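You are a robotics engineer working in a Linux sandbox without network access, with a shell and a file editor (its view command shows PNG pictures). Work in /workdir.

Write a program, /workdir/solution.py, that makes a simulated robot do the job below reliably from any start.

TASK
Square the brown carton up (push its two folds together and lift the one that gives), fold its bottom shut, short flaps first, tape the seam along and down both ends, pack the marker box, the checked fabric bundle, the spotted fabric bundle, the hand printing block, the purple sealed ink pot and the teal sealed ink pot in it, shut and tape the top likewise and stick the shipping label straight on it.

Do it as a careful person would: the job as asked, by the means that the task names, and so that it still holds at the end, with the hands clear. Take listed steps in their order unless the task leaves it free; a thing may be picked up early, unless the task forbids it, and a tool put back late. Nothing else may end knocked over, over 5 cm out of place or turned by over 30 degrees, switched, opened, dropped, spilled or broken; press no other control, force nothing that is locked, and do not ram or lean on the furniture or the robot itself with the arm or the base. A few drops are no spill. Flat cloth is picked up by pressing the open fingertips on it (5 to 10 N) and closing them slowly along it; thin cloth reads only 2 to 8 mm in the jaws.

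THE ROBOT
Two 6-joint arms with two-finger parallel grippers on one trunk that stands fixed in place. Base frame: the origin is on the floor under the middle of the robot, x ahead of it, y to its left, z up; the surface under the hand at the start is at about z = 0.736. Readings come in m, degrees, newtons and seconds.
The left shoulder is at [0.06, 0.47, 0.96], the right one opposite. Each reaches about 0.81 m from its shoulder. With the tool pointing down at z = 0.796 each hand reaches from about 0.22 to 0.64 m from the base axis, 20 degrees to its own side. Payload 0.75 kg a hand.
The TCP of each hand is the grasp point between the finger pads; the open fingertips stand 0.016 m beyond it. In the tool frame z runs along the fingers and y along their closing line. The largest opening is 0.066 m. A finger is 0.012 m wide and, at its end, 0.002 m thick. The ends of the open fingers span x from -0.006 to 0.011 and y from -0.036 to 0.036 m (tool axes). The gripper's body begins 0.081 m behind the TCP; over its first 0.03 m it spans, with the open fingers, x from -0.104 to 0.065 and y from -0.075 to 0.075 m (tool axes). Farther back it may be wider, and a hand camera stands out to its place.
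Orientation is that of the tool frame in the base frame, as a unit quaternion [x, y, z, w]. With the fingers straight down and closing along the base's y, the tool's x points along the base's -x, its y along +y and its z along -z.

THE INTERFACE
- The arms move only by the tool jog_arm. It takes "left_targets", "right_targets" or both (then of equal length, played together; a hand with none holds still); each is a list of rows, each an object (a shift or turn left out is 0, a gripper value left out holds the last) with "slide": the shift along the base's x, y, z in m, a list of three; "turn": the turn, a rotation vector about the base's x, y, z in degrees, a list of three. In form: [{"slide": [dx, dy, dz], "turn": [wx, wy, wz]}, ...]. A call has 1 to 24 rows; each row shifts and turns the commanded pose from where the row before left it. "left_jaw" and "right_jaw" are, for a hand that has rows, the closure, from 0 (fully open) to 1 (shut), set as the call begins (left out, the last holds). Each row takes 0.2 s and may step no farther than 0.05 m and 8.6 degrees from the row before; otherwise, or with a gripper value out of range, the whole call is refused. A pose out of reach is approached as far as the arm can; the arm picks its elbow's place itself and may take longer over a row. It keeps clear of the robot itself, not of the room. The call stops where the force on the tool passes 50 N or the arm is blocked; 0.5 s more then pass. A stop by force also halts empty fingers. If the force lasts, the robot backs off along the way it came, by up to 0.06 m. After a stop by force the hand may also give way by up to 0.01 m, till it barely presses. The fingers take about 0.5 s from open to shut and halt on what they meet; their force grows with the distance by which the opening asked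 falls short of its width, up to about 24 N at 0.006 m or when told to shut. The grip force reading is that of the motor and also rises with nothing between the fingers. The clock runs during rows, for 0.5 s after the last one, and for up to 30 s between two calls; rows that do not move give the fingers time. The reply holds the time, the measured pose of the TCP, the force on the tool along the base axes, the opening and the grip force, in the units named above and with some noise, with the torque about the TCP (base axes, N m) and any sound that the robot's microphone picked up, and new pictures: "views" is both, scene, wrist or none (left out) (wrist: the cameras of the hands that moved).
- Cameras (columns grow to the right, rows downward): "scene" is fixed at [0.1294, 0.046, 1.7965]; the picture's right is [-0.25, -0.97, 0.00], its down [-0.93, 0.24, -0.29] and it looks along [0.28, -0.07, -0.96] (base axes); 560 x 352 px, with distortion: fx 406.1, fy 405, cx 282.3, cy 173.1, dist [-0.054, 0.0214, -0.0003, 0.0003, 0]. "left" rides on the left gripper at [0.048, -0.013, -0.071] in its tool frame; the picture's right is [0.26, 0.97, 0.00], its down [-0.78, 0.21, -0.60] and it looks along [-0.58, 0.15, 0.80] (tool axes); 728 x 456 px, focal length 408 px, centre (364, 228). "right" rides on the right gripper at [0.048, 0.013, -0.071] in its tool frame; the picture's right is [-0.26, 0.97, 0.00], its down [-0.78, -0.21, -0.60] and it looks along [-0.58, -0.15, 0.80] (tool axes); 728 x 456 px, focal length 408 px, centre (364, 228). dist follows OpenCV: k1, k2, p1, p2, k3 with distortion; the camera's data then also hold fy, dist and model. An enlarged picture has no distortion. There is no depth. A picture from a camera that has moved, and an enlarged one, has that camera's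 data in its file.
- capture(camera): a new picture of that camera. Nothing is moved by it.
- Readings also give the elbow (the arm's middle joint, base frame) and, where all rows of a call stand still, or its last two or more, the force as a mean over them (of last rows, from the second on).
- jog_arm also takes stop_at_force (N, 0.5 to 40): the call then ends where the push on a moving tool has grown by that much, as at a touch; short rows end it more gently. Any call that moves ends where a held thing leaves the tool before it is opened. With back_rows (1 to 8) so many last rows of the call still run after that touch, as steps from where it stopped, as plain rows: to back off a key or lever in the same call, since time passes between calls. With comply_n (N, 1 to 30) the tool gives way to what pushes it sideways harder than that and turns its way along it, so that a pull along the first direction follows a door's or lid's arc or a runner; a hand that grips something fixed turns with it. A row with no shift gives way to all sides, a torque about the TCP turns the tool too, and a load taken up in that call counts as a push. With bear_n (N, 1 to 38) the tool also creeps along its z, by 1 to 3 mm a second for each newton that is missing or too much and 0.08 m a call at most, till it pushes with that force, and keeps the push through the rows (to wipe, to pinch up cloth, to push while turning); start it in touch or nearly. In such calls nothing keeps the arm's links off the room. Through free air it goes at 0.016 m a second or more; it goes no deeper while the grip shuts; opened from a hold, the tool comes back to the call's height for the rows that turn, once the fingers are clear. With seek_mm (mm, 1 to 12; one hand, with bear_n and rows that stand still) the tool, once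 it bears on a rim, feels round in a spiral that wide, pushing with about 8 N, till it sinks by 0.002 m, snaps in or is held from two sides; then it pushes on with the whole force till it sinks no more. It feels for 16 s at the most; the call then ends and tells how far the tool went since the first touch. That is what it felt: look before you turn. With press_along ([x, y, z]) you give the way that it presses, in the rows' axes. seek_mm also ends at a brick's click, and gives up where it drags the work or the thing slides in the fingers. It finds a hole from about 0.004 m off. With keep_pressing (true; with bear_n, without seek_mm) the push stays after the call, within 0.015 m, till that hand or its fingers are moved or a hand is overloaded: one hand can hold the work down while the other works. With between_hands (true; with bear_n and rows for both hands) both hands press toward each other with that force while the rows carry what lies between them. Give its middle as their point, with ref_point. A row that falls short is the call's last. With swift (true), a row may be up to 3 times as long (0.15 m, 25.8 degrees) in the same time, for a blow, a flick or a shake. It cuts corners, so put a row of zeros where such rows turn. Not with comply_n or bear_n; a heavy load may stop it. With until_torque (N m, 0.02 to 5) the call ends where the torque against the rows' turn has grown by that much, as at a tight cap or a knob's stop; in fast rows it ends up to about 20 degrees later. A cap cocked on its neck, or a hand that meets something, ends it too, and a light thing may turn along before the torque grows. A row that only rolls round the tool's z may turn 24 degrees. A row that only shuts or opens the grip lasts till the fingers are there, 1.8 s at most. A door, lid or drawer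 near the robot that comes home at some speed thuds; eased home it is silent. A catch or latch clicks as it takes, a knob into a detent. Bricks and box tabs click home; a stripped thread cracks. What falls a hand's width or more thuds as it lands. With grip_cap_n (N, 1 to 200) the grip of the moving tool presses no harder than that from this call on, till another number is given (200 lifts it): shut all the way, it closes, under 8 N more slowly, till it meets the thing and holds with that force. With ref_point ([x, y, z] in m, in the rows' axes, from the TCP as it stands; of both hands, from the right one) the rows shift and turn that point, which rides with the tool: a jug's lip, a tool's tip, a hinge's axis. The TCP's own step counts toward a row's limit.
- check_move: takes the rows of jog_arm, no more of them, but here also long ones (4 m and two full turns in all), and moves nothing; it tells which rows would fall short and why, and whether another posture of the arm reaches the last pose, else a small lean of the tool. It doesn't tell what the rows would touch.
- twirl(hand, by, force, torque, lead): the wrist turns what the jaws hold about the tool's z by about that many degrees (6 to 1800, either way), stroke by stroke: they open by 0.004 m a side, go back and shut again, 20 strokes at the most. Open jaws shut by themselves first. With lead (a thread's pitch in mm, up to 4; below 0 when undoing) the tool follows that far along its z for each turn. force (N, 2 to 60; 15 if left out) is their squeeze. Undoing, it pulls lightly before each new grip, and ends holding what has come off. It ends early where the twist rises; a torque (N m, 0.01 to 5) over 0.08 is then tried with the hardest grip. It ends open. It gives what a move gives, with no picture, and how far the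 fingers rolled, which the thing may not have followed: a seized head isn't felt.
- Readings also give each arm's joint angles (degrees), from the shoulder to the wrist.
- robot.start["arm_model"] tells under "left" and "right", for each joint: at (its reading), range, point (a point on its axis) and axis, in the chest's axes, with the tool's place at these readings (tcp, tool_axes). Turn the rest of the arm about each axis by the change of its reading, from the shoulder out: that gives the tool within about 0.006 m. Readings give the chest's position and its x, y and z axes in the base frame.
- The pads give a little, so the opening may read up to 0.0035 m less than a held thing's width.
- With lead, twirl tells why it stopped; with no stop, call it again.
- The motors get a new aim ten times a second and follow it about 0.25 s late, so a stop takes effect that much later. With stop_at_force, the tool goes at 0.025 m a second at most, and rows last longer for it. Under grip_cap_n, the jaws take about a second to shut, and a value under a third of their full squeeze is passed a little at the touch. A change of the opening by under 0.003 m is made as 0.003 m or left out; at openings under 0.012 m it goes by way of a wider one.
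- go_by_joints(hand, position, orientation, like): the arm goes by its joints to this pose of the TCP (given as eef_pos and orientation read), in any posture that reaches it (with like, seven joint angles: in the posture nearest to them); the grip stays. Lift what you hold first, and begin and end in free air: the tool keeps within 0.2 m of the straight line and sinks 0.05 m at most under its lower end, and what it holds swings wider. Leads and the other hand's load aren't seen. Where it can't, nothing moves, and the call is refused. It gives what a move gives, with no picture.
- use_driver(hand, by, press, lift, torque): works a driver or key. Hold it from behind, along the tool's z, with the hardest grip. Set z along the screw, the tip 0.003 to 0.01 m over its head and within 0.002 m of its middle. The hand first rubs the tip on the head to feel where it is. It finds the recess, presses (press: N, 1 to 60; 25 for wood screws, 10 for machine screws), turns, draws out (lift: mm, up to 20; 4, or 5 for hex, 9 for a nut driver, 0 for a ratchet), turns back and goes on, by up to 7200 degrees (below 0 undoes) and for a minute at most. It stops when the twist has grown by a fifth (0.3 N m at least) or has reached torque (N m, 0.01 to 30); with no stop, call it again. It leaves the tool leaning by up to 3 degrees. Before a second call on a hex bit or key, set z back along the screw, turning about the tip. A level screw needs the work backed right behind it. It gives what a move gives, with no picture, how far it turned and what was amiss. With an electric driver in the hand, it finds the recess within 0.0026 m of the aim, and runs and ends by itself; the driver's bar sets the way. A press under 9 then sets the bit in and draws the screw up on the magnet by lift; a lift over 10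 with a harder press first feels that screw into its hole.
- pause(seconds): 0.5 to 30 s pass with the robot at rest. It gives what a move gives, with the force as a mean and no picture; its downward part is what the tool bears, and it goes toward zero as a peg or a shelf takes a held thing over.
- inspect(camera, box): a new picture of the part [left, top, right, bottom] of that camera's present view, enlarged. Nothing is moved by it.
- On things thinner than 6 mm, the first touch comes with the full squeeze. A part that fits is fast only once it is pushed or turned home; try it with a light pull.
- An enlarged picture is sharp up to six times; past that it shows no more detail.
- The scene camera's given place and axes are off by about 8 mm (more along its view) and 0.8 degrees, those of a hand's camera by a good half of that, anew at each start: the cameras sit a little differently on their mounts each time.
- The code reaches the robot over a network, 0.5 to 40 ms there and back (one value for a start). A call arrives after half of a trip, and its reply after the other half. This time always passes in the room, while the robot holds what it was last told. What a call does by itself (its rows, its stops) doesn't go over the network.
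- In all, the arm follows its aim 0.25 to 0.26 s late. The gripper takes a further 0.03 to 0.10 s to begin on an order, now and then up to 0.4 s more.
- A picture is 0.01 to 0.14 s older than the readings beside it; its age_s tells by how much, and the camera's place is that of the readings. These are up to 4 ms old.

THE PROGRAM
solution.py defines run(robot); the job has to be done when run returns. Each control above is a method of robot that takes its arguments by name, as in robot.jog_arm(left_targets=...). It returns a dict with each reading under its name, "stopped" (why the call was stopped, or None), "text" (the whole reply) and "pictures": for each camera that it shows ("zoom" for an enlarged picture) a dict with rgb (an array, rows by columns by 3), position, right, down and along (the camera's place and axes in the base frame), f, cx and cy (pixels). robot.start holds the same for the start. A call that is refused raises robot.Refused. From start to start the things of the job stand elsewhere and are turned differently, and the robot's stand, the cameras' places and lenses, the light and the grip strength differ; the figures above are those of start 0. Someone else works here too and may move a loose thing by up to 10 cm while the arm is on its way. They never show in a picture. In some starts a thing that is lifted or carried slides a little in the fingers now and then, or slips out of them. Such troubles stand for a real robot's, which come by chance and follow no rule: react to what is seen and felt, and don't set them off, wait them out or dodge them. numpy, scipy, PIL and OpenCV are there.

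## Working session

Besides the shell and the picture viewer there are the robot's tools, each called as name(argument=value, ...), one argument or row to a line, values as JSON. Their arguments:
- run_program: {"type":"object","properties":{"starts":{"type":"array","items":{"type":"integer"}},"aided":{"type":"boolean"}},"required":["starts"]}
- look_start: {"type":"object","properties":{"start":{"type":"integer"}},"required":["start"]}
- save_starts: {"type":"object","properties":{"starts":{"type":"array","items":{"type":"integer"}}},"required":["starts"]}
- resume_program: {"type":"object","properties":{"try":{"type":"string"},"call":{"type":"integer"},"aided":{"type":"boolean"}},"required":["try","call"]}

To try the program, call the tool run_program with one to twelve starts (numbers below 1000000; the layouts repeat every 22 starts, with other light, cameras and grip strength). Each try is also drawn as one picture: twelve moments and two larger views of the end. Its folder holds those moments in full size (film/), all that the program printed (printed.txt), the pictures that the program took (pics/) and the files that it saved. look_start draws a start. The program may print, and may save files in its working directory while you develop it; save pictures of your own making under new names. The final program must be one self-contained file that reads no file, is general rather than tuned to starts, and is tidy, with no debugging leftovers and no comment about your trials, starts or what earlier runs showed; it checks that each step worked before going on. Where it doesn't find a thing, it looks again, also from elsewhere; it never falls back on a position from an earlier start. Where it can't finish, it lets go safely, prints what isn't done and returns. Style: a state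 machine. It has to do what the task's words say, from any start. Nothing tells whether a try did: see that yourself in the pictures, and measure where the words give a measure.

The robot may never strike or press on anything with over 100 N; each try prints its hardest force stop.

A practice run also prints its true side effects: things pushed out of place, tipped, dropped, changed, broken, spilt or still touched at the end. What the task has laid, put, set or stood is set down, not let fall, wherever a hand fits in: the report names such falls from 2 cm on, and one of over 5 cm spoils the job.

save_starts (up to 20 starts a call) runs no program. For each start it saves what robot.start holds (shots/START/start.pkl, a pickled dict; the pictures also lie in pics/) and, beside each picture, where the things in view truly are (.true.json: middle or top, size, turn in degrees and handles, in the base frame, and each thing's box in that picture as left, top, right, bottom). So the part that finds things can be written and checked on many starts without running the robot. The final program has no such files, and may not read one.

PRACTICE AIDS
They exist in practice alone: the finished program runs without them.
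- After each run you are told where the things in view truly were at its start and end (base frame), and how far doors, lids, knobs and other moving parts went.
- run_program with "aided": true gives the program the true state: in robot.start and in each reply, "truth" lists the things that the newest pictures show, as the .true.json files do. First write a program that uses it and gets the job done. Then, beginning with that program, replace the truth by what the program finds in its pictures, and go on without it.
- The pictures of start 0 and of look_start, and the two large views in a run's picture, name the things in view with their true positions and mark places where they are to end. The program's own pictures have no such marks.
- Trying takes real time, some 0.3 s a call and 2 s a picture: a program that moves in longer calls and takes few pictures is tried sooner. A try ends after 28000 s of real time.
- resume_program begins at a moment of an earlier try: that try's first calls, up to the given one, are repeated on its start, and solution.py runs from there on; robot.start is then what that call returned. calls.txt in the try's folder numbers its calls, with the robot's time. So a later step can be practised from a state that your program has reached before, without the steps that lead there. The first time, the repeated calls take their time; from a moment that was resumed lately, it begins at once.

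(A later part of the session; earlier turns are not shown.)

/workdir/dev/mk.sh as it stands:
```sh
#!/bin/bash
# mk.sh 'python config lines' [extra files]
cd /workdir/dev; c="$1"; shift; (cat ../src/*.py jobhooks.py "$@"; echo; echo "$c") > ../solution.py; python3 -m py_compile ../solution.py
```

```bash
cd /workdir && cat src/60_job.py | sed -n 420,800p
```

```text
            return Carton(placed(x, y, self.table, yaw), corner, False)

        def lying_down(x, y, yaw, corner):
            return Carton(lying(x, y, self.table, yaw, max(corner, 2)), max(corner, 2), False)

        def merit(carton):
            return np.vdot(evidence, outline(view, carton.pieces()))

        def fitted(shape):
            guesses = itertools.product(*(spot[:2, None] + np.arange(-0.05, 0.04, 0.02)), range(-24, 25, 12), range(10, 101, 18))
            for guess in sorted(guesses, key=lambda guess: -merit(shape(*guess)))[:3]:
                yield shape(*fit([view], CARD, lambda *numbers: shape(*numbers).pieces(), guess, (0.012, 0.012, 6, 8)))

        self.carton = max(*fitted(lying_down), *fitted(standing), key=merit)
        self.check_carton(view, self.carton.pieces())
        if self.carton.pose.R[2, 2] < 0.5:
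            return self.line_up
        self.end_stage()
        return self.brace

    @staticmethod
    def check_pinch(arm):
        if not 0.0012 < arm.opening < 0.008:
            raise Trouble(f"the {arm.name} hand does not hold the flap")

    # ---- folding the flaps

    def bend(self, stroke, folds, brace=None):
        """Fold a flap with the force that its crease takes, while the other hand braces the carton against it."""
        arm, rest = stroke.arm, self.creased[stroke.flap.index] / 2
        for fold in folds:
            outward, force = stroke.flap.outward(fold), stroke.force(fold - rest) * self.crease_strength
            arm.push_point, arm.push = TIP + stroke.aside * Y, -force * outward
            goals, ways = {arm: stroke.pose(fold)}, {arm: -outward}
            if brace:
                brace.push_point, brace.push = brace.goal.local(stroke.point(fold)), force * level(outward)
                goals[brace], ways[brace] = brace.goal, level(outward)
            self.rig.move(goals, speed=0.04)
            if any(norm(hand.goal.p - hand.pose.p) > 0.018 for hand in goals):
                raise Trouble("the flap does not give")
            self.creased[stroke.flap.index] = max(fold, 2 * rest)
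            lack = sum(hand.lag() @ way for hand, way in ways.items()) / sum((hand.give(way) for hand, way in ways.items()), 0.001)
            self.crease_strength = np.clip(self.crease_strength + 0.6 * lack / stroke.force(max(fold, 20)), 0.55, 1.7)

    @property
    def sprung(self):
        """The flaps' folds when no hand holds them; a long flap that leans in traps the short ones."""
        folds = self.creased / 2
        return (85, 85, *folds[BACK:]) if folds[BACK] > 15 else folds

    def press_lid(self, arm):
        """Bear down on the shut flaps."""
        arm.relax(-BEARING * UP)
        self.rig.hold(*self.rig.arms, rows=2)
        if abs(arm.lag()[2]) > 0.009:
            raise Trouble(f"the {arm.name} hand does not rest on the shut flaps")

    def brace(self):
        """Hold the standing carton by its back flap, and draw it to its place if it has strayed."""
        rig, right = self.rig, self.right
        self.see_carton(self.sprung, sheared=not self.carton.upright)
        pinch = self.carton.back_pinch(0)
        over = pinch.moved(self.carton.pose.R @ vec(0, -0.035, 0.06))
        rig.swing({right: posture(-1, over.moved(self.carton.pose.R @ vec(-0.03, -0.065, 0.01)))}, jaws={right: 0.046})
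        rig.move({right: over}, speed=0.08)
        rig.settle(right, within=0.002)
        self.confirm_carton(self.sprung)
        rig.move({right: pinch}, speed=0.06)
        rig.grip({right: SHUT})
        self.check_pinch(right)
        site = self.standing_sites[1] if self.carton.upright else placed(self.standing_sites[0].p[0], FOLDING_Y, self.table, -4)
        placed_well = Carton(site, 90, self.carton.upright).sheared(self.carton.corner)
        if not self.stands_at(placed_well.pose, 0.022, 6):
            self.carton = placed_well
            rig.move({right: [pinch.moved(0.003 * UP), self.carton.back_pinch(0).moved(0.003 * UP), self.carton.back_pinch(0)]}, speed=0.04)
            rig.settle(right, within=0.003)
            self.see_carton(self.sprung, sheared=not self.carton.upright)
        if self.carton.upright and self.goods:
            return self.let_go
        return self.fold_left if self.carton.square else self.crease_walls

    @property
    def left_stroke(self):
        flap = self.carton.flaps[LEFT]
        return Stroke(self.left, flap, 0.05, HALF_WIDE - 0.016, pitched(flap.inward, STRADDLE), -0.019)

    def fold_left(self):
        """Shut the left flap with the front finger, from so near the back wall that the push does not shear the tube.
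        The jaws then stand astride the back flap, and pinch it."""
        rig, left, right = self.rig, self.left, self.right
        self.carton = self.carton.sheared(90)
        stroke = self.left_stroke
        rig.swing({left: posture(1, stroke.pose(0, 0.04).moved(0.08 * UP), -1)}, jaws={left: -2 * stroke.aside})
        rig.move({left: stroke.pose(0, 0.04)}, speed=0.08)
        rig.settle(left)
        rig.move({left: stroke.pose(0)}, speed=0.05)
        self.bend(stroke, (5, 15, 30, 45, 60, 75), right)
        right.relax()
        left.push = left.push * 0.6
        rig.move({left: stroke.pose(90), right: right.goal}, speed=0.04)
        rig.settle(left, within=0.002, gain=0.5)
        rig.grip({left: SHUT})
        self.check_pinch(left)
        left.relax()
        rig.grip({left: SHUT, right: 0.046})
        rig.move({right: [right.goal.moved(self.carton.pose.R @ shift) for shift in (vec(0, -0.035, 0.06), vec(-0.03, -0.1, 0.07))]}, speed=0.08)
        self.park(right)
        self.see_carton((80, *self.sprung[RIGHT:]), sheared=True)
        if not self.carton.square:
            self.creased[LEFT] = 0
            raise Trouble("the carton has gone out of square")
        return self.fold_right

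    def fold_right(self):
        """Shut the right flap, and lever the back flap over both short ones so that it holds them down."""
        rig, left, right, axes = self.rig, self.left, self.right, self.carton.pose.R
        stroke = Stroke(right, self.carton.flaps[RIGHT], 0.06, 0.02, axes @ pitched(Y, 64))
        rig.swing({right: posture(-1, stroke.pose(0, 0.02).moved(0.07 * UP))}, jaws={right: SHUT})
        rig.move({right: [stroke.pose(0, 0.02), stroke.pose(0, 0.003)]}, speed=0.08)
        self.bend(stroke, (15, 30, 45, 60, 75, 88), left)
        if right.lag()[2] < -0.003:  # The flap has caught on the back wall; drawing it outward squares the tube.
            rig.move({right: stroke._replace(radius=0.05).pose(90)}, speed=0.02)
        left.relax()
        back = self.carton.flaps[BACK]
        left.push_point, left.push, pinch = left.goal.local(back.hinge), -6 * UP, left.goal
        for fold, torque in ((20, 0.5), (LEVERED, 0.6)):
            left.twist = torque * back.axis
            rig.move({left: pinch.swung(back.hinge, back.axis, fold)}, speed=0.04)
        self.creased[BACK], self.levered = LEVERED, True
        self.check_pinch(left)
        right.relax()
        rig.move({right: [right.goal.moved(axes @ shift) for shift in (vec(0, -0.02, 0.025), vec(-0.01, -0.08, 0.04), vec(-0.01, -0.08, 0.11))]}, speed=0.08)
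        return self.carry_over

    def carry_over(self):
        """Carry the carton by its long flaps to where the tape gun can get round it."""
        rig, left, right = self.rig, self.left, self.right
        self.see_carton((88, 88, LEVERED, 0))
        site, pinch = self.taping_sites[self.carton.upright], self.carton.pinch(-1)
        rig.move({right: pinch.moved(0.06 * UP)}, jaws={right: 0.036})
        rig.move({right: pinch}, speed=0.06)
        rig.grip({right: SHUT})
        self.check_pinch(right)
        start = self.carton.pose
        site = site.moved((start.p[2] - site.p[2]) * UP)
        way = [start.toward(site, done).moved(0.008 * UP) for done in np.linspace(0, 1, 7)] + [site]
        left.relax()
        rig.move({arm: [pose.then(start.inverse().then(arm.goal)) for pose in way] for arm in rig.arms}, speed=0.05)
        left.relax(-6 * UP)
        rig.hold(left)
        self.check_pinch(left)
        rig.grip({right: 0.036})
        rig.move({right: [right.goal.moved(0.055 * UP), right.goal.moved(site.R @ vec(-0.04, 0, 0.055))]}, speed=0.08)
        self.carton = self.carton._replace(pose=site)
        self.see_carton((88, 88, LEVERED, 0))
        return self.fold_front

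    def fold_front(self):
        """Crease the front flap with one finger opposite the left hand, so that the push does not turn the carton.
        Then shut it where the left hand keeps its room; the other finger now backs the front wall."""
        rig, left, right = self.rig, self.left, self.right
        stroke = Stroke(right, self.carton.flaps[FRONT], 0.055, 0.045, self.carton.pose.R @ rot(Y, -20) @ pitched(Y, 30), -WIDE / 2)
        nearer = stroke._replace(along=-0.04)
        rig.move({right: [stroke.pose(0, 0.03).moved(0.04 * UP), stroke.pose(0, 0.02), stroke.pose(0, 0.002)]}, speed=0.1, jaws={right: WIDE})
        self.bend(stroke, range(15, 91, 15), left)
        left.relax(-6 * UP)
        right.relax()
        rig.move({left: [left.goal] * 4, right: [stroke.pose(70), stroke.pose(50), stroke.pose(35, 0.006), nearer.pose(35, 0.006)]}, speed=0.07)
        self.bend(nearer, (45, 60, 75, 90), left)
        self.press_lid(right)
        return self.fold_back

    def release_back_flap(self):
        """Ease the levered flap back first; it would jam in open jaws that stand askew to it."""
        rig, left, back = self.rig, self.left, self.carton.flaps[BACK]
        self.levered = False
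        left.relax()
        rig.move({left: left.goal.swung(back.hinge, back.axis, self.sprung[BACK] - LEVERED)}, speed=0.05)
        rig.grip({left: 0.036})
        rig.move({left: [left.goal.moved(self.carton.pose.R @ vec(-0.012, 0.075, height)) for height in (0.04, 0.07)]}, speed=0.08)

    @property
    def back_stroke(self):
        return Stroke(self.left, self.carton.flaps[BACK], 0.066, -0.05, self.carton.pose.R @ pitched(-Y, 35), 0.019)

    def fold_back(self):
        """Let the back flap go, shut it from outside and hold both long flaps down with the left hand."""
        rig, left, right = self.rig, self.left, self.right
        self.release_back_flap()
        self.see_carton((90, 90, self.sprung[BACK], 90))
        axes, stroke = self.carton.pose.R, self.back_stroke
        rig.swing({left: posture(1, stroke.pose(15, 0.01).moved(axes @ vec(0, 0.16, 0.06)))}, speed=0.1)
        rig.move({left: [stroke.pose(15, 0.01).moved(axes @ vec(0, 0.05, 0.05)), stroke.pose(15, 0.01)]}, speed=0.08)
        self.bend(stroke, (45, 60, 75, 90))
        left.push_point = TIP
        right.relax()
        self.press_lid(left)
        rig.move({right: right.goal.moved(axes @ vec(-0.03, -0.05, 0.08))})
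        self.park(right)
        self.see_carton(SHUT_FLAPS)
        if not self.stands_for_taping():
            raise Trouble("the carton has strayed from its place")
        self.lid_held = True
        return self.take_gun

    def review_flaps(self):
        """Begin again at the last point where the flaps could be left to themselves."""
        site = self.taping_sites[self.carton.upright]
        self.put_down_gun()
        if self.lid_held and self.mishaps < 3:
            self.withdraw(self.right)
            self.press_lid(self.left)
            self.see_carton(SHUT_FLAPS)
            if self.stands_for_taping():
                return self.take_gun
        self.withdraw(*self.rig.arms)
        if self.rips.pop("far end", 0):
            return self.check_tape
        if not self.creased[BACK]:
            return self.brace
        stuck_down = self.rips["near half"] > 2
        self.slide_carton(site, SHUT_FLAPS if stuck_down else self.sprung)
        return self.steady_lid if stuck_down else self.retake_back_flap

    def retake_back_flap(self):
        rig, left, right, axes = self.rig, self.left, self.right, self.carton.pose.R
        back, upright = self.carton.flaps[BACK], self.left_stroke.pose(90)
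        pinch = upright.swung(back.hinge, back.axis, self.sprung[BACK])
        before = pinch.moved(-0.07 * pinch.R[:, 2])
        rig.swing({left: posture(1, before.moved(0.05 * UP), -1)}, jaws={left: 0.03})
        rig.move({left: before}, speed=0.08)
        rig.settle(left)
        rig.move({left: pinch}, speed=0.05)
        rig.grip({left: SHUT})
        self.check_pinch(left)
        left.push_point, left.push = left.goal.local(back.hinge), -6 * UP
        rig.move({left: upright.swung(back.hinge, back.axis, LEVERED)}, speed=0.04)
        self.levered = True
        rig.swing({right: posture(-1, self.carton.pinch(-1).moved(axes @ vec(-0.04, 0, 0.055)))})
        return self.fold_front

    def steady_lid(self):
        """Hold flaps down again that are taped already."""
        rig, left, pose = self.rig, self.left, self.back_stroke.pose(90)
        rig.swing({left: posture(1, pose.moved(self.carton.pose.R @ vec(0, 0.05, 0.08)))}, jaws={left: 0.036})
        rig.move({left: [pose.moved(0.02 * UP), pose]}, speed=0.04)
        left.push_point = TIP
        self.press_lid(left)
        self.lid_held = True
        return self.take_gun

    # ---- taping

    def take_gun(self):
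        rig, right = self.rig, self.right
        self.find(self.gun, right, GUN_HEIGHT)
        grip = self.gun.pose.then(GUN_GRIP)

        def merit(option):
            turn, bend = option
            hand = grip.swung(grip.p, UP, turn)
            postures = [posture(-1, hand.moved(height * UP), bend) for height in (0, 0.05)]
            room = min(clearance(hand.points([RAIL, -HAND * UP]), [np.vstack(self.carton.pieces(SHUT_FLAPS))]) - 0.075,
                       clearance(hand.points(hand_points(0.045)), map(self.label.pose.points, FEEDER)))
            return min(6, 400 * room, *(min(ease(q), 110 - abs(q[3] - 30)) for q in postures)) - 0.3 * abs(turn)

        turn, bend = max(itertools.product(range(-12, 13, 2), (1, -1)), key=merit)
        grip = grip.swung(grip.p, UP, turn)
        over = posture(-1, grip.moved(0.05 * UP), bend)
        rig.swing({right: raised(-1, over, 0.15)}, jaws={right: 0.045})
        rig.swing({right: over})
        rig.settle(right)
        self.confirm(gun_from_near(self.gun.pose), rig.look(right), 0.017)
        rig.move({right: grip.moved(0.022 * UP)}, speed=0.05)
        rig.move({right: grip}, speed=0.012)
        rig.grip({right: SHUT})
        self.check_gun()
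        if self.gun_rest is None:
            self.gun_rest = over
        rig.move({right: grip.moved(0.05 * UP)}, speed=0.05)
        if rig.look(right).painted("red").mean() < 0.15:  # Held deep enough, the handle fills much of the picture.
            rig.move({right: grip.moved(0.03 * UP)}, speed=0.015)
            raise Trouble("the tape gun slides in the fingers")
        self.gun_in_hand = gun_held()
        rig.swing({right: raised(-1, over, 0.2)}, speed=0.12)
        return self.tape_near_end

    def see_gun_in_hand(self):
        """Show the gun to the left hand. A roller that is pressed on askew twists the gun out of the fingers."""
        rig, right = self.rig, self.right
        rig.swing({right: posture(-1, self.gun_hand(-0.17, 0.025, 0).moved(0.03 * self.carton.pose.R[:, 0]))}, speed=0.1)
        self.check_gun()

        def tape(*slip):
            return [right.pose.then(gun_held(*slip)).points(piece) for piece in GUN_TAPE]

        slip = fit([rig.look(self.left)], ("tape",), tape, (0, 0, 0), (4, 0.004, 0.008), stiffness=30, doubt=0.1)
        self.gun_in_hand = gun_held(*slip)

    def check_gun(self):
        if abs(self.right.opening - HANDLE) > 0.004:
            raise Trouble("the tape gun is not held by its handle")

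    def gun_hand(self, *station):
        return self.carton.lid.then(gun_taping(*station)).then(self.gun_in_hand.inverse())

    def move_gun(self, *stations, push=(0, 0, 0), speed=0.05):
        """While the gun presses on an end, the left hand bears against it, or the carton would slide."""
        left, right = self.left, self.right
        right.push_point, right.push = self.gun_in_hand.p, self.carton.pose.R @ vec(*push)
        left.push = -BEARING * UP - 0.6 * level(right.push) - 0.6 * abs(push[1]) * UP
        self.rig.move({right: [self.gun_hand(*station) for station in stations], left: [left.goal] * len(stations)}, speed=speed)

    def lay_tape(self, stretch, start, end, toward, force):
        """Set the roller on the carton and roll it to another station, listening for the tape to run off.
        On a wall the gun yields in the fingers; if the tape is silent there, the gun is pressed harder and harder."""
        rig, right = self.rig, self.right
        way, rips = vec(0, *np.subtract(end, start)[:2]), []
        last = round(norm(way) / 0.01)
        for index, station in enumerate(np.linspace(start, end, last + 1)):
            if index == 0 or right.lag() @ self.carton.pose.R @ unit(way) > 0.014:
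                self.move_gun(station - 0.009 * vec(*toward[1:], 0))
                rig.settle(right, within=0.002, gain=0.7)
            self.move_gun(station, push=force * (toward + 0.2 * unit(way) * (index > 0)), speed=0.03)
            due = toward[1] and index in (0, last) and not any(rips[1:])
            while due and not rig.sounds["rip"] and force < 9 and right.opening < HANDLE + 0.002:
                force += 1
                self.move_gun(station, push=force * toward)
            rips.append(rig.sounds.pop("rip", 0))
            self.rips[stretch] += rips[-1]
            self.check_gun()
        if self.rips[stretch] < norm(way) / 0.035:
            raise Trouble(f"the tape did not run onto the {stretch}")

    def tape_near_end(self):
        self.see_gun_in_hand()
        self.rig.sounds.clear()
        wall = -HALF_LONG - BOARD - ROLLER
        self.move_gun((wall - 0.016, 0, -5))
        self.lay_tape("near end", (wall, -0.042, -5), (wall, -0.009, -5), Y, 5)
        self.move_gun((wall - 0.002, 0.02, -5))
        return self.tape_seam

    def tape_seam(self):
        """Tape half of the seam, which then holds the flaps, and the rest with the left hand out of the way."""
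        rig, left, lid = self.rig, self.left, self.carton.lid
        self.lay_tape("near half", (-0.108, ROLLER, -7), (0.01, ROLLER, -7), -UP, 6)
        left.relax()
        self.lid_held = False
        aside = lid.then(touching(vec(0.058, 0.03, 0), UP, pitched(heading(-150), 42)))
        rig.move({left: left.goal.moved(0.01 * UP)}, speed=0.03)
        rig.move({left: [left.goal.moved(lid.R @ vec(0.01, 0.05, 0.04)), aside.moved(0.015 * UP)]}, jaws={left: SHUT})
        rig.move({left: aside}, speed=0.04)
        self.press_lid(left)
        self.move_gun((0.01, 0.04, -7))
        self.flip_wrist(self.gun_hand(0.01, 0.04, 14))
        self.lay_tape("far half", (0.015, ROLLER, 14), (0.114, ROLLER, 14), -UP, 6)
        return self.tape_far_end

    def flip_wrist(self, goal):
        """Bend the right wrist the other way while the roller stays put; its joints cannot roll the whole seam."""
        right, roller = self.right, self.gun_in_hand.p
        start, end = right.goal_q, posture(-1, goal, -1)
        roll = (start[3] + start[5] + end[3] + end[5]) / 2
        bends = start[3:], (start[3], 8, roll - start[3]), (start[3], -8, roll - start[3]), (end[3], -8, roll - end[3]), end[3:]
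        wrists = np.vstack([np.linspace(*bends[:2], 8), np.linspace(*bends[2:4], 20), np.linspace(*bends[3:], 8)])
        track = [np.r_[optimize.least_squares(lambda q: tool_pose(-1, np.r_[q, wrist]).at(*roller) - goal.at(*roller),
                                              start[:3]).x, wrist] for wrist in wrists]
        self.rig.play({right: track[:8]})
        self.rig.go_by_joints(right, track[8])
        self.rig.play({right: track[8:]})
        self.rig.settle(right)

    def tape_far_end(self):
        wall = HALF_LONG + BOARD + ROLLER
        self.move_gun((0.11, 0.02, 14), (wall + 0.004, 0.02, 25), (wall + 0.004, 0, 52))
        self.lay_tape("far end", (wall, -0.015, 55), (wall, -0.041, 55), -Y, 5)
        self.move_gun((wall, -0.038, 38), push=-2 * Y)
        self.move_gun((wall + 0.015, -0.04, 30), (wall + 0.015, 0.03, 25))
        self.move_gun((0.08, 0.1, 14), speed=0.1)
        return self.put_gun_back
```

```bash
cd /workdir && cat src/60_job.py | sed -n 800,1171p
```

```text
        return self.put_gun_back

    def put_gun_back(self):
        rig, left = self.rig, self.left
        left.relax()
        rig.move({left: [left.goal.moved(0.01 * UP), left.goal.moved(self.carton.pose.R @ vec(0, 0.05, 0.08))]}, speed=0.08)
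        self.park(left)
        self.put_down_gun()
        return self.check_tape

    def put_down_gun(self):
        """If the right hand holds the gun, lift it clear of the carton and lay it where it lay."""
        rig, right, over = self.rig, self.right, self.gun_rest
        if self.gun_in_hand and right.holds:
            right.relax()
            gun = self.carton.lid.inverse().then(right.goal).then(self.gun_in_hand)
            x, y, z = gun.p
            if math.hypot(x, y) < 0.2 and z < 0.05:
                y, lean = y + math.copysign(0.015, y) * (z < 0.005), min(-math.degrees(math.asin(gun.R[1, 0])), 25)
                rig.move({right: [self.gun_hand(y, height, lean) for height in (z, 0.05)]}, speed=0.05)
            rig.swing({right: raised(-1, over, 0.2)}, speed=0.12)
            rig.swing({right: over}, speed=0.12)
            rig.settle(right)
            rig.move({right: right.goal.moved(-0.026 * UP)}, speed=0.04)
            self.gun_in_hand = None
            rig.move({right: right.goal.moved(-0.019 * UP)}, speed=0.012)
            rig.grip({right: 0.045})
            rig.move({right: right.goal.moved(0.05 * UP)}, speed=0.08)
            rig.swing({right: raised(-1, over, 0.15)})
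            self.park(right)
        self.gun_in_hand = None

    def check_tape(self):
        """Look at the seam from above, and at both ends with the hands."""
        rig, view = self.rig, self.see_carton(SHUT_FLAPS)
        if tape_contrast(view, self.carton.lid, SEAM).min() < 0.05:
            raise Trouble("the tape does not cover the seam")
        rig.swing({arm: posture(arm.side, self.carton.before_end(arm.side)) for arm in rig.arms}, jaws=dict.fromkeys(rig.arms, WIDE))
        ends = [tape_contrast(rig.look(arm), self.carton.end(arm.side), (0.014, 0.03)) for arm in rig.arms]
        self.park(*rig.arms)
        if np.min(ends) < 0.03:
            raise Trouble("the tape does not go down both ends")
        self.end_stage()
        return self.take_label if self.carton.upright else self.turn_straight

    # ---- turning the carton over

    def carry_between(self, hold, way, push, bend, folds=SHUT_FLAPS):
        """Take the carton between the hands, as `hold` places them, through a list of frames and let it go."""
        rig, arms = self.rig, self.rig.arms

        def hands(pose, gap=0.0):
            return {arm: hold(arm.side, pose, gap) for arm in arms}

        rig.swing({arm: posture(arm.side, pose, bend) for arm, pose in hands(way[0].moved(0.11 * UP), 0.03).items()})
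        self.confirm_carton(folds)
        rig.move(hands(way[0], 0.015), speed=0.1)
        rig.settle(*arms, within=0.002)
        rig.move(hands(way[0]), speed=0.02)
        for pose in way:
            for arm in arms:
                arm.push_point, arm.push = TIP, arm.side * pose.R @ push
            rig.move(hands(pose), speed=0.04)
        for arm in arms:
            arm.relax()
        rig.move(hands(way[-1], 0.02), speed=0.03)
        rig.move(hands(way[-1].moved(0.1 * UP), 0.03))
        self.park(*arms)

    def slide_carton(self, site, folds=SHUT_FLAPS, slack=(0.01, 2.8)):
        """Unless the carton stands at a site, slide it there by two opposite edges."""
        self.see_carton(folds)
        if not self.stands_at(site, *slack):
            self.rig.grip(dict.fromkeys(self.rig.arms, WIDE))
            self.carry_between(self.carton.at_corners, [self.carton.pose.toward(site, done) for done in np.linspace(0, 1, 6)], -3 * heading(50), 1, folds)
            self.carton = self.carton._replace(pose=site)
            self.see_carton(folds)

    def turn_straight(self):
        """Turn the carton on the table until its front faces the robot."""
        self.slide_carton(placed(self.standing_sites[0].p[0], -0.05, self.table, 8))
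        if abs(self.carton.pose.yaw) > 25:
            raise Trouble("the carton has not turned")
        return self.lay_over

    def lay_over(self):
        """Lift the carton between two fingertips near its front, so that it swings onto its back, and lay it down."""
        ahead, height = 0.064, 0.124
        start = self.carton.pose.then(placed(-ahead, 0, height, 0))
        end = placed(0.42, -0.05, self.table + HALF_WIDE + BOARD + ahead, 0)
        top = start.toward(end, 0.7)
        self.rig.grip(dict.fromkeys(self.rig.arms, SHUT))
        self.carry_between(at_ends, [start, top.moved((self.table + 0.21 - top.p[2]) * UP), end], -4.5 * Y, -1)
        return self.see_which_way_up

    def see_which_way_up(self):
        """The carton's top shows the tape before it is turned, is plain while it lies, and open afterwards."""
        def box(x, y, yaw):
            return Carton(placed(x, y, self.table, yaw), 90, False)

        spot = self.spot_carton(WALL + FLAP)[1]
        view = self.rig.overlook(spot, 0.23)
        seen = box(*fit([view], CARD, lambda *place: box(*place).pieces(SHUT_FLAPS), (*spot[:2], 0), (0.02, 0.02, 10)))
        lies = np.median(tape_contrast(view, seen.lid, SEAM)) < 0.05
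        self.carton = seen._replace(upright=bool(lies or self.carton.upright))
        if lies:
            self.see_lying_carton(seen.pose.at(-FLAP / 2, 0, HALF_WIDE))
            return self.stand_up
        if not self.carton.upright:
            return self.turn_straight
        self.end_stage()
        return self.brace

    def review_box(self):
        self.withdraw(*self.rig.arms)
        return self.see_which_way_up

    # ---- packing

    def let_go(self):
        rig, right = self.rig, self.right
        rig.grip({right: 0.046})
        rig.move({right: [right.goal.moved(self.carton.pose.R @ shift) for shift in (vec(0, -0.035, 0.06), vec(-0.03, -0.1, 0.07))]}, speed=0.08)
        self.park(right)
        return self.take_good

    def best_grip(self, good, pose, grips):
        """Of some grips on a good at a pose, the hand's pose that is easiest and keeps clear, and its merit."""
        hand, carton = hand_points(good.gape), [np.vstack(self.carton.pieces())]

        def merit(grip):
            q, points = posture(1, grip), grip.points(hand)
            if ease(q) < -20:
                return -200
            room = min(self.room(points, good), clearance(points, carton) - 0.009, 0.004)
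            return min(ease(q), 3) + 1500 * room - 25 * abs(grip.R[2, 1]) - 0.01 * abs(q[5] + 40)

        best = max((pose.then(placed(0, 0, 0, turn)).then(grip) for grip in grips for turn in range(0, 360, good.period)), key=merit)
        return best, merit(best)

    def square_grip(self, good):
        """The grip with which a good can be stowed, if the hand can take it so where it lies."""
        grip = self.best_grip(good, good.pose, good.square_grips)[0]
        return grip if ease(posture(1, grip)) > -2 else None

    @property
    def above_pick(self):
        """Higher than the carton's flaps, and a little farther from them."""
        return lifted(1, self.pick.moved(0.1 * level(shoulder(1) - self.pick.p)), 0.235)

    def grip_good(self, grip):
        rig, left, good = self.rig, self.left, self.goods[0]
        self.pick, over = grip, grip.moved(0.045 * UP)
        rig.swing({left: posture(1, self.above_pick)}, jaws={left: good.gape - 0.007 * (self.mishaps % 2)})
        rig.move({left: over})
        rig.settle(left)
        self.confirm(good, self.past_carton(rig.look(left)))
        for height in (0.028, 0.014, 0):
            rig.move({left: grip.moved(height * UP)}, speed=0.04)
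            if left.lag()[2] < -0.008:
                raise Trouble(f"the fingers do not get down beside the {good.name}")
        rig.settle(left, within=0.002, tries=1)
        rig.grip({left: SHUT}, grip_cap_n=good.squeeze)

    def take_good(self):
        rig, left, good = self.rig, self.left, self.goods[0]
        self.see_carton()
        if not self.stands_at(self.standing_sites[1], 0.03, 8):
            raise Trouble("the carton has strayed from its place")
        self.find(good, left)
        if self.carton.contains(good.pose.p):
            return self.next_good
        grip = self.square_grip(good)
        if not grip:
            return self.draw_good_near
        self.grip_good(grip)
        self.check_good()
        rig.move({left: grip.moved(0.045 * UP)}, speed=0.05)
        self.check_good()
        rig.move({left: self.above_pick}, speed=0.12)
        return self.stow_good

    def draw_good_near(self):
        """Take a good that lies too far off for a square grip any way at all, and slide it to a better place."""
        rig, left, good = self.rig, self.left, self.goods[0]
        grip, start = self.best_grip(good, good.pose, good.far_grips)[0], good.pose
        body = np.array(list(itertools.product(*np.linspace(good.low, good.high, 5).T)))
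        home = bearing(shoulder(1) - start.p)

        def hand(pose):
            return pose.then(start.inverse().then(grip))

        def merit(pose):
            swept = np.vstack([start.toward(pose, done).points(body) for done in (0.5, 1)])
            room = min(self.room(swept, good), clearance(swept, [np.vstack(self.carton.pieces())]), 0.008)
            return (self.best_grip(good, pose, [good.grip()])[1] + self.best_grip(good, pose, [start.inverse().then(grip)])[1]
                    + 1000 * room - 40 * norm(pose.p - start.p) - 0.02 * abs(wrap(pose.yaw - start.yaw)))

        shifts = [np.zeros(3)] + [length * heading(home + aside) for length in (0.025, 0.05, 0.08) for aside in (-50, 0, 50)]
        end = max((start.swung(start.p, UP, turn).moved(shift) for shift in shifts for turn in range(-45, 46, 15)), key=merit)
        self.grip_good(grip)
        rig.move({left: [hand(start.toward(end, done)).moved(0.002 * (done < 1) * UP) for done in (0, 0.33, 0.67, 1)]}, speed=0.04)
        self.withdraw(left)
        self.find(good, left)
        if not self.square_grip(good):
            raise Trouble(f"the {good.name} is still out of reach")
        return self.take_good

    def put_down_good(self):
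        """If the left hand holds a good, put it back where it lay."""
        rig, left = self.rig, self.left
        if left.holds and left.opening > 0.01 and self.pick:
            if norm(left.goal.p - self.pick.p) > 0.06:
                self.rise(left)
                rig.swing({left: posture(1, self.above_pick)}, speed=0.12)
                rig.move({left: self.pick.moved(0.045 * UP)}, speed=0.12)
            place, self.pick = self.pick, None
            rig.move({left: place}, speed=0.03)

    def review_good(self):
        self.put_down_good()
        self.withdraw(*self.rig.arms)
        self.see_carton()
        return self.take_good if self.stands_at(self.standing_sites[1], 0.022, 6) else self.brace

    def check_good(self):
        if abs(self.left.opening - self.goods[0].width + 0.002) > 0.006:
            raise Trouble(f"the {self.goods[0].name} is not in the hand")

    def stow_good(self):
        rig, left, good, carton = self.rig, self.left, self.goods[0], self.carton.pose
        hand = carton.then(good.stowed())
        inward = carton.R @ (-0.25 * good.slot.p[1] * Y)
        entry = tip_at(carton.at(0, 0.025 - good.along, 0.23), carton.R @ pitched(-Y, good.lean + 12))
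        rig.swing({left: posture(1, entry)}, speed=0.12)
        self.confirm_carton()
        self.check_good()
        rig.move({left: hand.moved(inward + 0.12 * UP)}, speed=0.06)
        rig.settle(left)
        for height in (0.09, 0.07, 0.05, 0.03, 0.01):
            rig.move({left: hand.moved(inward * min(1, height / 0.1) + height * UP)}, speed=0.05)
            if height > 0.02 and left.lag()[2] < -0.01:
                raise Trouble("the hand does not go into the carton")
        rig.move({left: hand.moved(-0.001 * UP)}, speed=0.02)
        rig.settle(left, within=0.002, tries=1)
        rig.grip({left: good.width + 0.009})
        rig.move({left: [hand.moved(inward * 0.5 + 0.05 * UP), hand.moved(inward + 0.12 * UP), entry]}, speed=0.07)
        rig.grip({left: SHUT}, grip_cap_n=good.squeeze)
        if left.opening > 0.01:
            raise Trouble(f"the {good.name} has come out again")
        rig.grip({left: WIDE}, grip_cap_n=200)
        self.park(left)
        return self.next_good

    def next_good(self):
        self.goods.pop(0)
        self.pick = None
        self.end_stage()
        return self.take_good if self.goods else self.brace

    # ---- labelling

    def take_label(self):
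        """Pinch the end of the label that stands out from the feeder, and peel it off."""
        rig, right = self.rig, self.right
        self.slide_carton(self.taping_sites[1], slack=(0.03, 8))
        self.find(self.label, right, LABEL_HEIGHT)
        label = self.label.pose

        def before(slant, bend):
            return posture(-1, label.then(label_grip(slant).moved(-0.035 * heading(slant))), bend)

        self.slant, bend = max(itertools.product(range(55, 81, 5), (1, -1)),
                               key=lambda way: min(ease(before(*way)), 0) + 0.4 * way[0] - way[1])
        grip, near = label.then(label_grip(self.slant)), before(self.slant, bend)
        rig.swing({right: raised(-1, near, 0.2)}, jaws={right: 0.026})
        rig.swing({right: near})
        rig.settle(right)
        self.confirm(self.label, rig.overlook(label.p, 0.14), 0.004)
        rig.move({right: grip}, speed=0.04)
        rig.settle(right, tries=1)
        rig.grip({right: SHUT})
        rig.move({right: [grip.moved(label.R @ shift) for shift in (vec(-0.01, 0, 0.01), vec(-0.02, 0, 0.07))]}, speed=0.03)
        self.see_label_in_hand()
        rig.swing({right: raised(-1, right.goal_q, 0.19)}, speed=0.12)
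        return self.lay_label

    def see_label_in_hand(self):
        """The hand's pose in the frame of the label that hangs from it."""
        grip = label_grip(self.slant)
        held = self.right.pose.then(grip.inverse())
        view = self.rig.overlook(held.p, 0.12)

        def pieces(x, y, yaw):
            return [held.then(placed(x, y, 0, yaw)).points(piece) for piece in hanging_label()]

        x, y, yaw = fit([view], self.label.colours, pieces, (0, 0, 0), (0.005, 0.005, 5), doubt=0.4)
        if share(view, self.label.colours, outline(view, pieces(x, y, yaw))) < 0.5 or math.hypot(x, y) > 0.014:
            raise Trouble("the label does not hang from the fingers")
        return grip if math.hypot(x, y) < 0.004 and abs(yaw) < 3 else placed(x, y, 0, yaw).inverse().then(grip)

    @property
    def label_place(self):
        """On the front flap, along the seam; farther from the robot where the wrist needs the room."""
        place = self.carton.lid.then(placed(-0.0445, 0, 0, -90))
        lack = 0.185 - place.then(label_grip(self.slant)).at(0, 0, -HAND)[0]
        return place.moved(np.clip(lack / place.R[0, 0], 0, 0.05) * place.R[:, 0])

    def lay_label(self):
        """Let the hanging end of the label down on the carton, then the rest."""
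        rig, right, place = self.rig, self.right, self.label_place
        way = [place.then(placed(*shift, 0)) for shift in ((0.013, 0.004, 0.07), (0.01, 0.004, 0.045), (0.001, 0.002, 0.025), (-0.003, 0.002, 0.011))]
        over = posture(-1, way[0].then(label_grip(self.slant)), -1)
        rig.swing({right: raised(-1, over, 0.14)}, speed=0.15)
        rig.swing({right: over}, speed=0.1)
        rig.settle(right)
        self.confirm_carton(SHUT_FLAPS)
        grip = self.see_label_in_hand()
        rig.move({right: way[0].then(grip)}, speed=0.03)
        rig.settle(right)
        self.label_laid = True
        rig.move({right: [pose.then(grip) for pose in way[1:]]}, speed=0.025)
        return self.press_label

    def press_label(self):
        """Hold the label down while the right hand slips out, and press it on all over."""
        rig, left, right, place = self.rig, self.left, self.right, self.label_place

        def fingers(along, height=0.0):
            return place.then(touching(vec(along, 0, height), UP, pitched(heading(-20), 43)))

        def press(along):
            left.relax()
            rig.move({left: [left.goal.moved(0.006 * UP), fingers(along, 0.012)]}, speed=0.08)
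            left.push_point, left.push = TIP, -8 * UP
            rig.move({left: fingers(along)}, speed=0.02)

        rig.swing({left: raised(1, posture(1, fingers(0.01)), 0.08)}, jaws={left: 0.03})
        press(0.01)
        if norm(right.goal.p - place.p) < 0.1:
            rig.move({right: right.goal.moved(0.003 * UP)}, speed=0.01, jaws={right: 0.01})
            rig.move({right: right.goal.moved(place.R @ vec(-0.012, -0.03, 0))}, speed=0.02)
            rig.move({right: right.goal.moved(place.R @ vec(0.02, -0.03, 0.12))}, speed=0.08)
        self.park(right)
        for along in (0.047, 0.029, -0.01, -0.029, -0.047):
            press(along)
        self.withdraw(left)
        return self.check_label

    def check_label(self):
        self.see_carton(SHUT_FLAPS)
        lid = self.carton.lid
        labels = self.label.search(self.rig.overlook(lid.p, 0.16), lid.p[2], lid)
        if not any(abs(wrap(label.yaw - lid.yaw, 90)) < 6 and norm(label.p - self.label_place.p) < 0.03 for label in labels):
            raise Trouble("the label is not straight on the carton")
        self.end_stage()

    def review_label(self):
        right = self.right
        if self.label_laid:
            self.withdraw(self.left)
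            return self.press_label
        if right.jaw == SHUT and self.mishaps % 2:
            self.rise(right, 0.3)
            self.see_carton(SHUT_FLAPS)
            return self.lay_label
        self.withdraw(*self.rig.arms)
        return self.take_label


def run(robot):
    Job(robot).run()
```

```bash
cd /workdir && dev/mk.sh "SNAPS=('fold_back','tape_far_end','let_go'); STOP=None" && cp -r src src_136 && cat dev/sum.sh && wc -l solution.py
```

```text
#!/bin/bash
# sum.sh run : troubles of each start
for d in /workdir/runs/$1_start*; do echo "-- ${d##*start}"; grep -nE '^[a-z_]+: |NOTE|Traceback|Error|done' $d/dev.txt | cut -c1-${2:-120}; done
2459 solution.py
```

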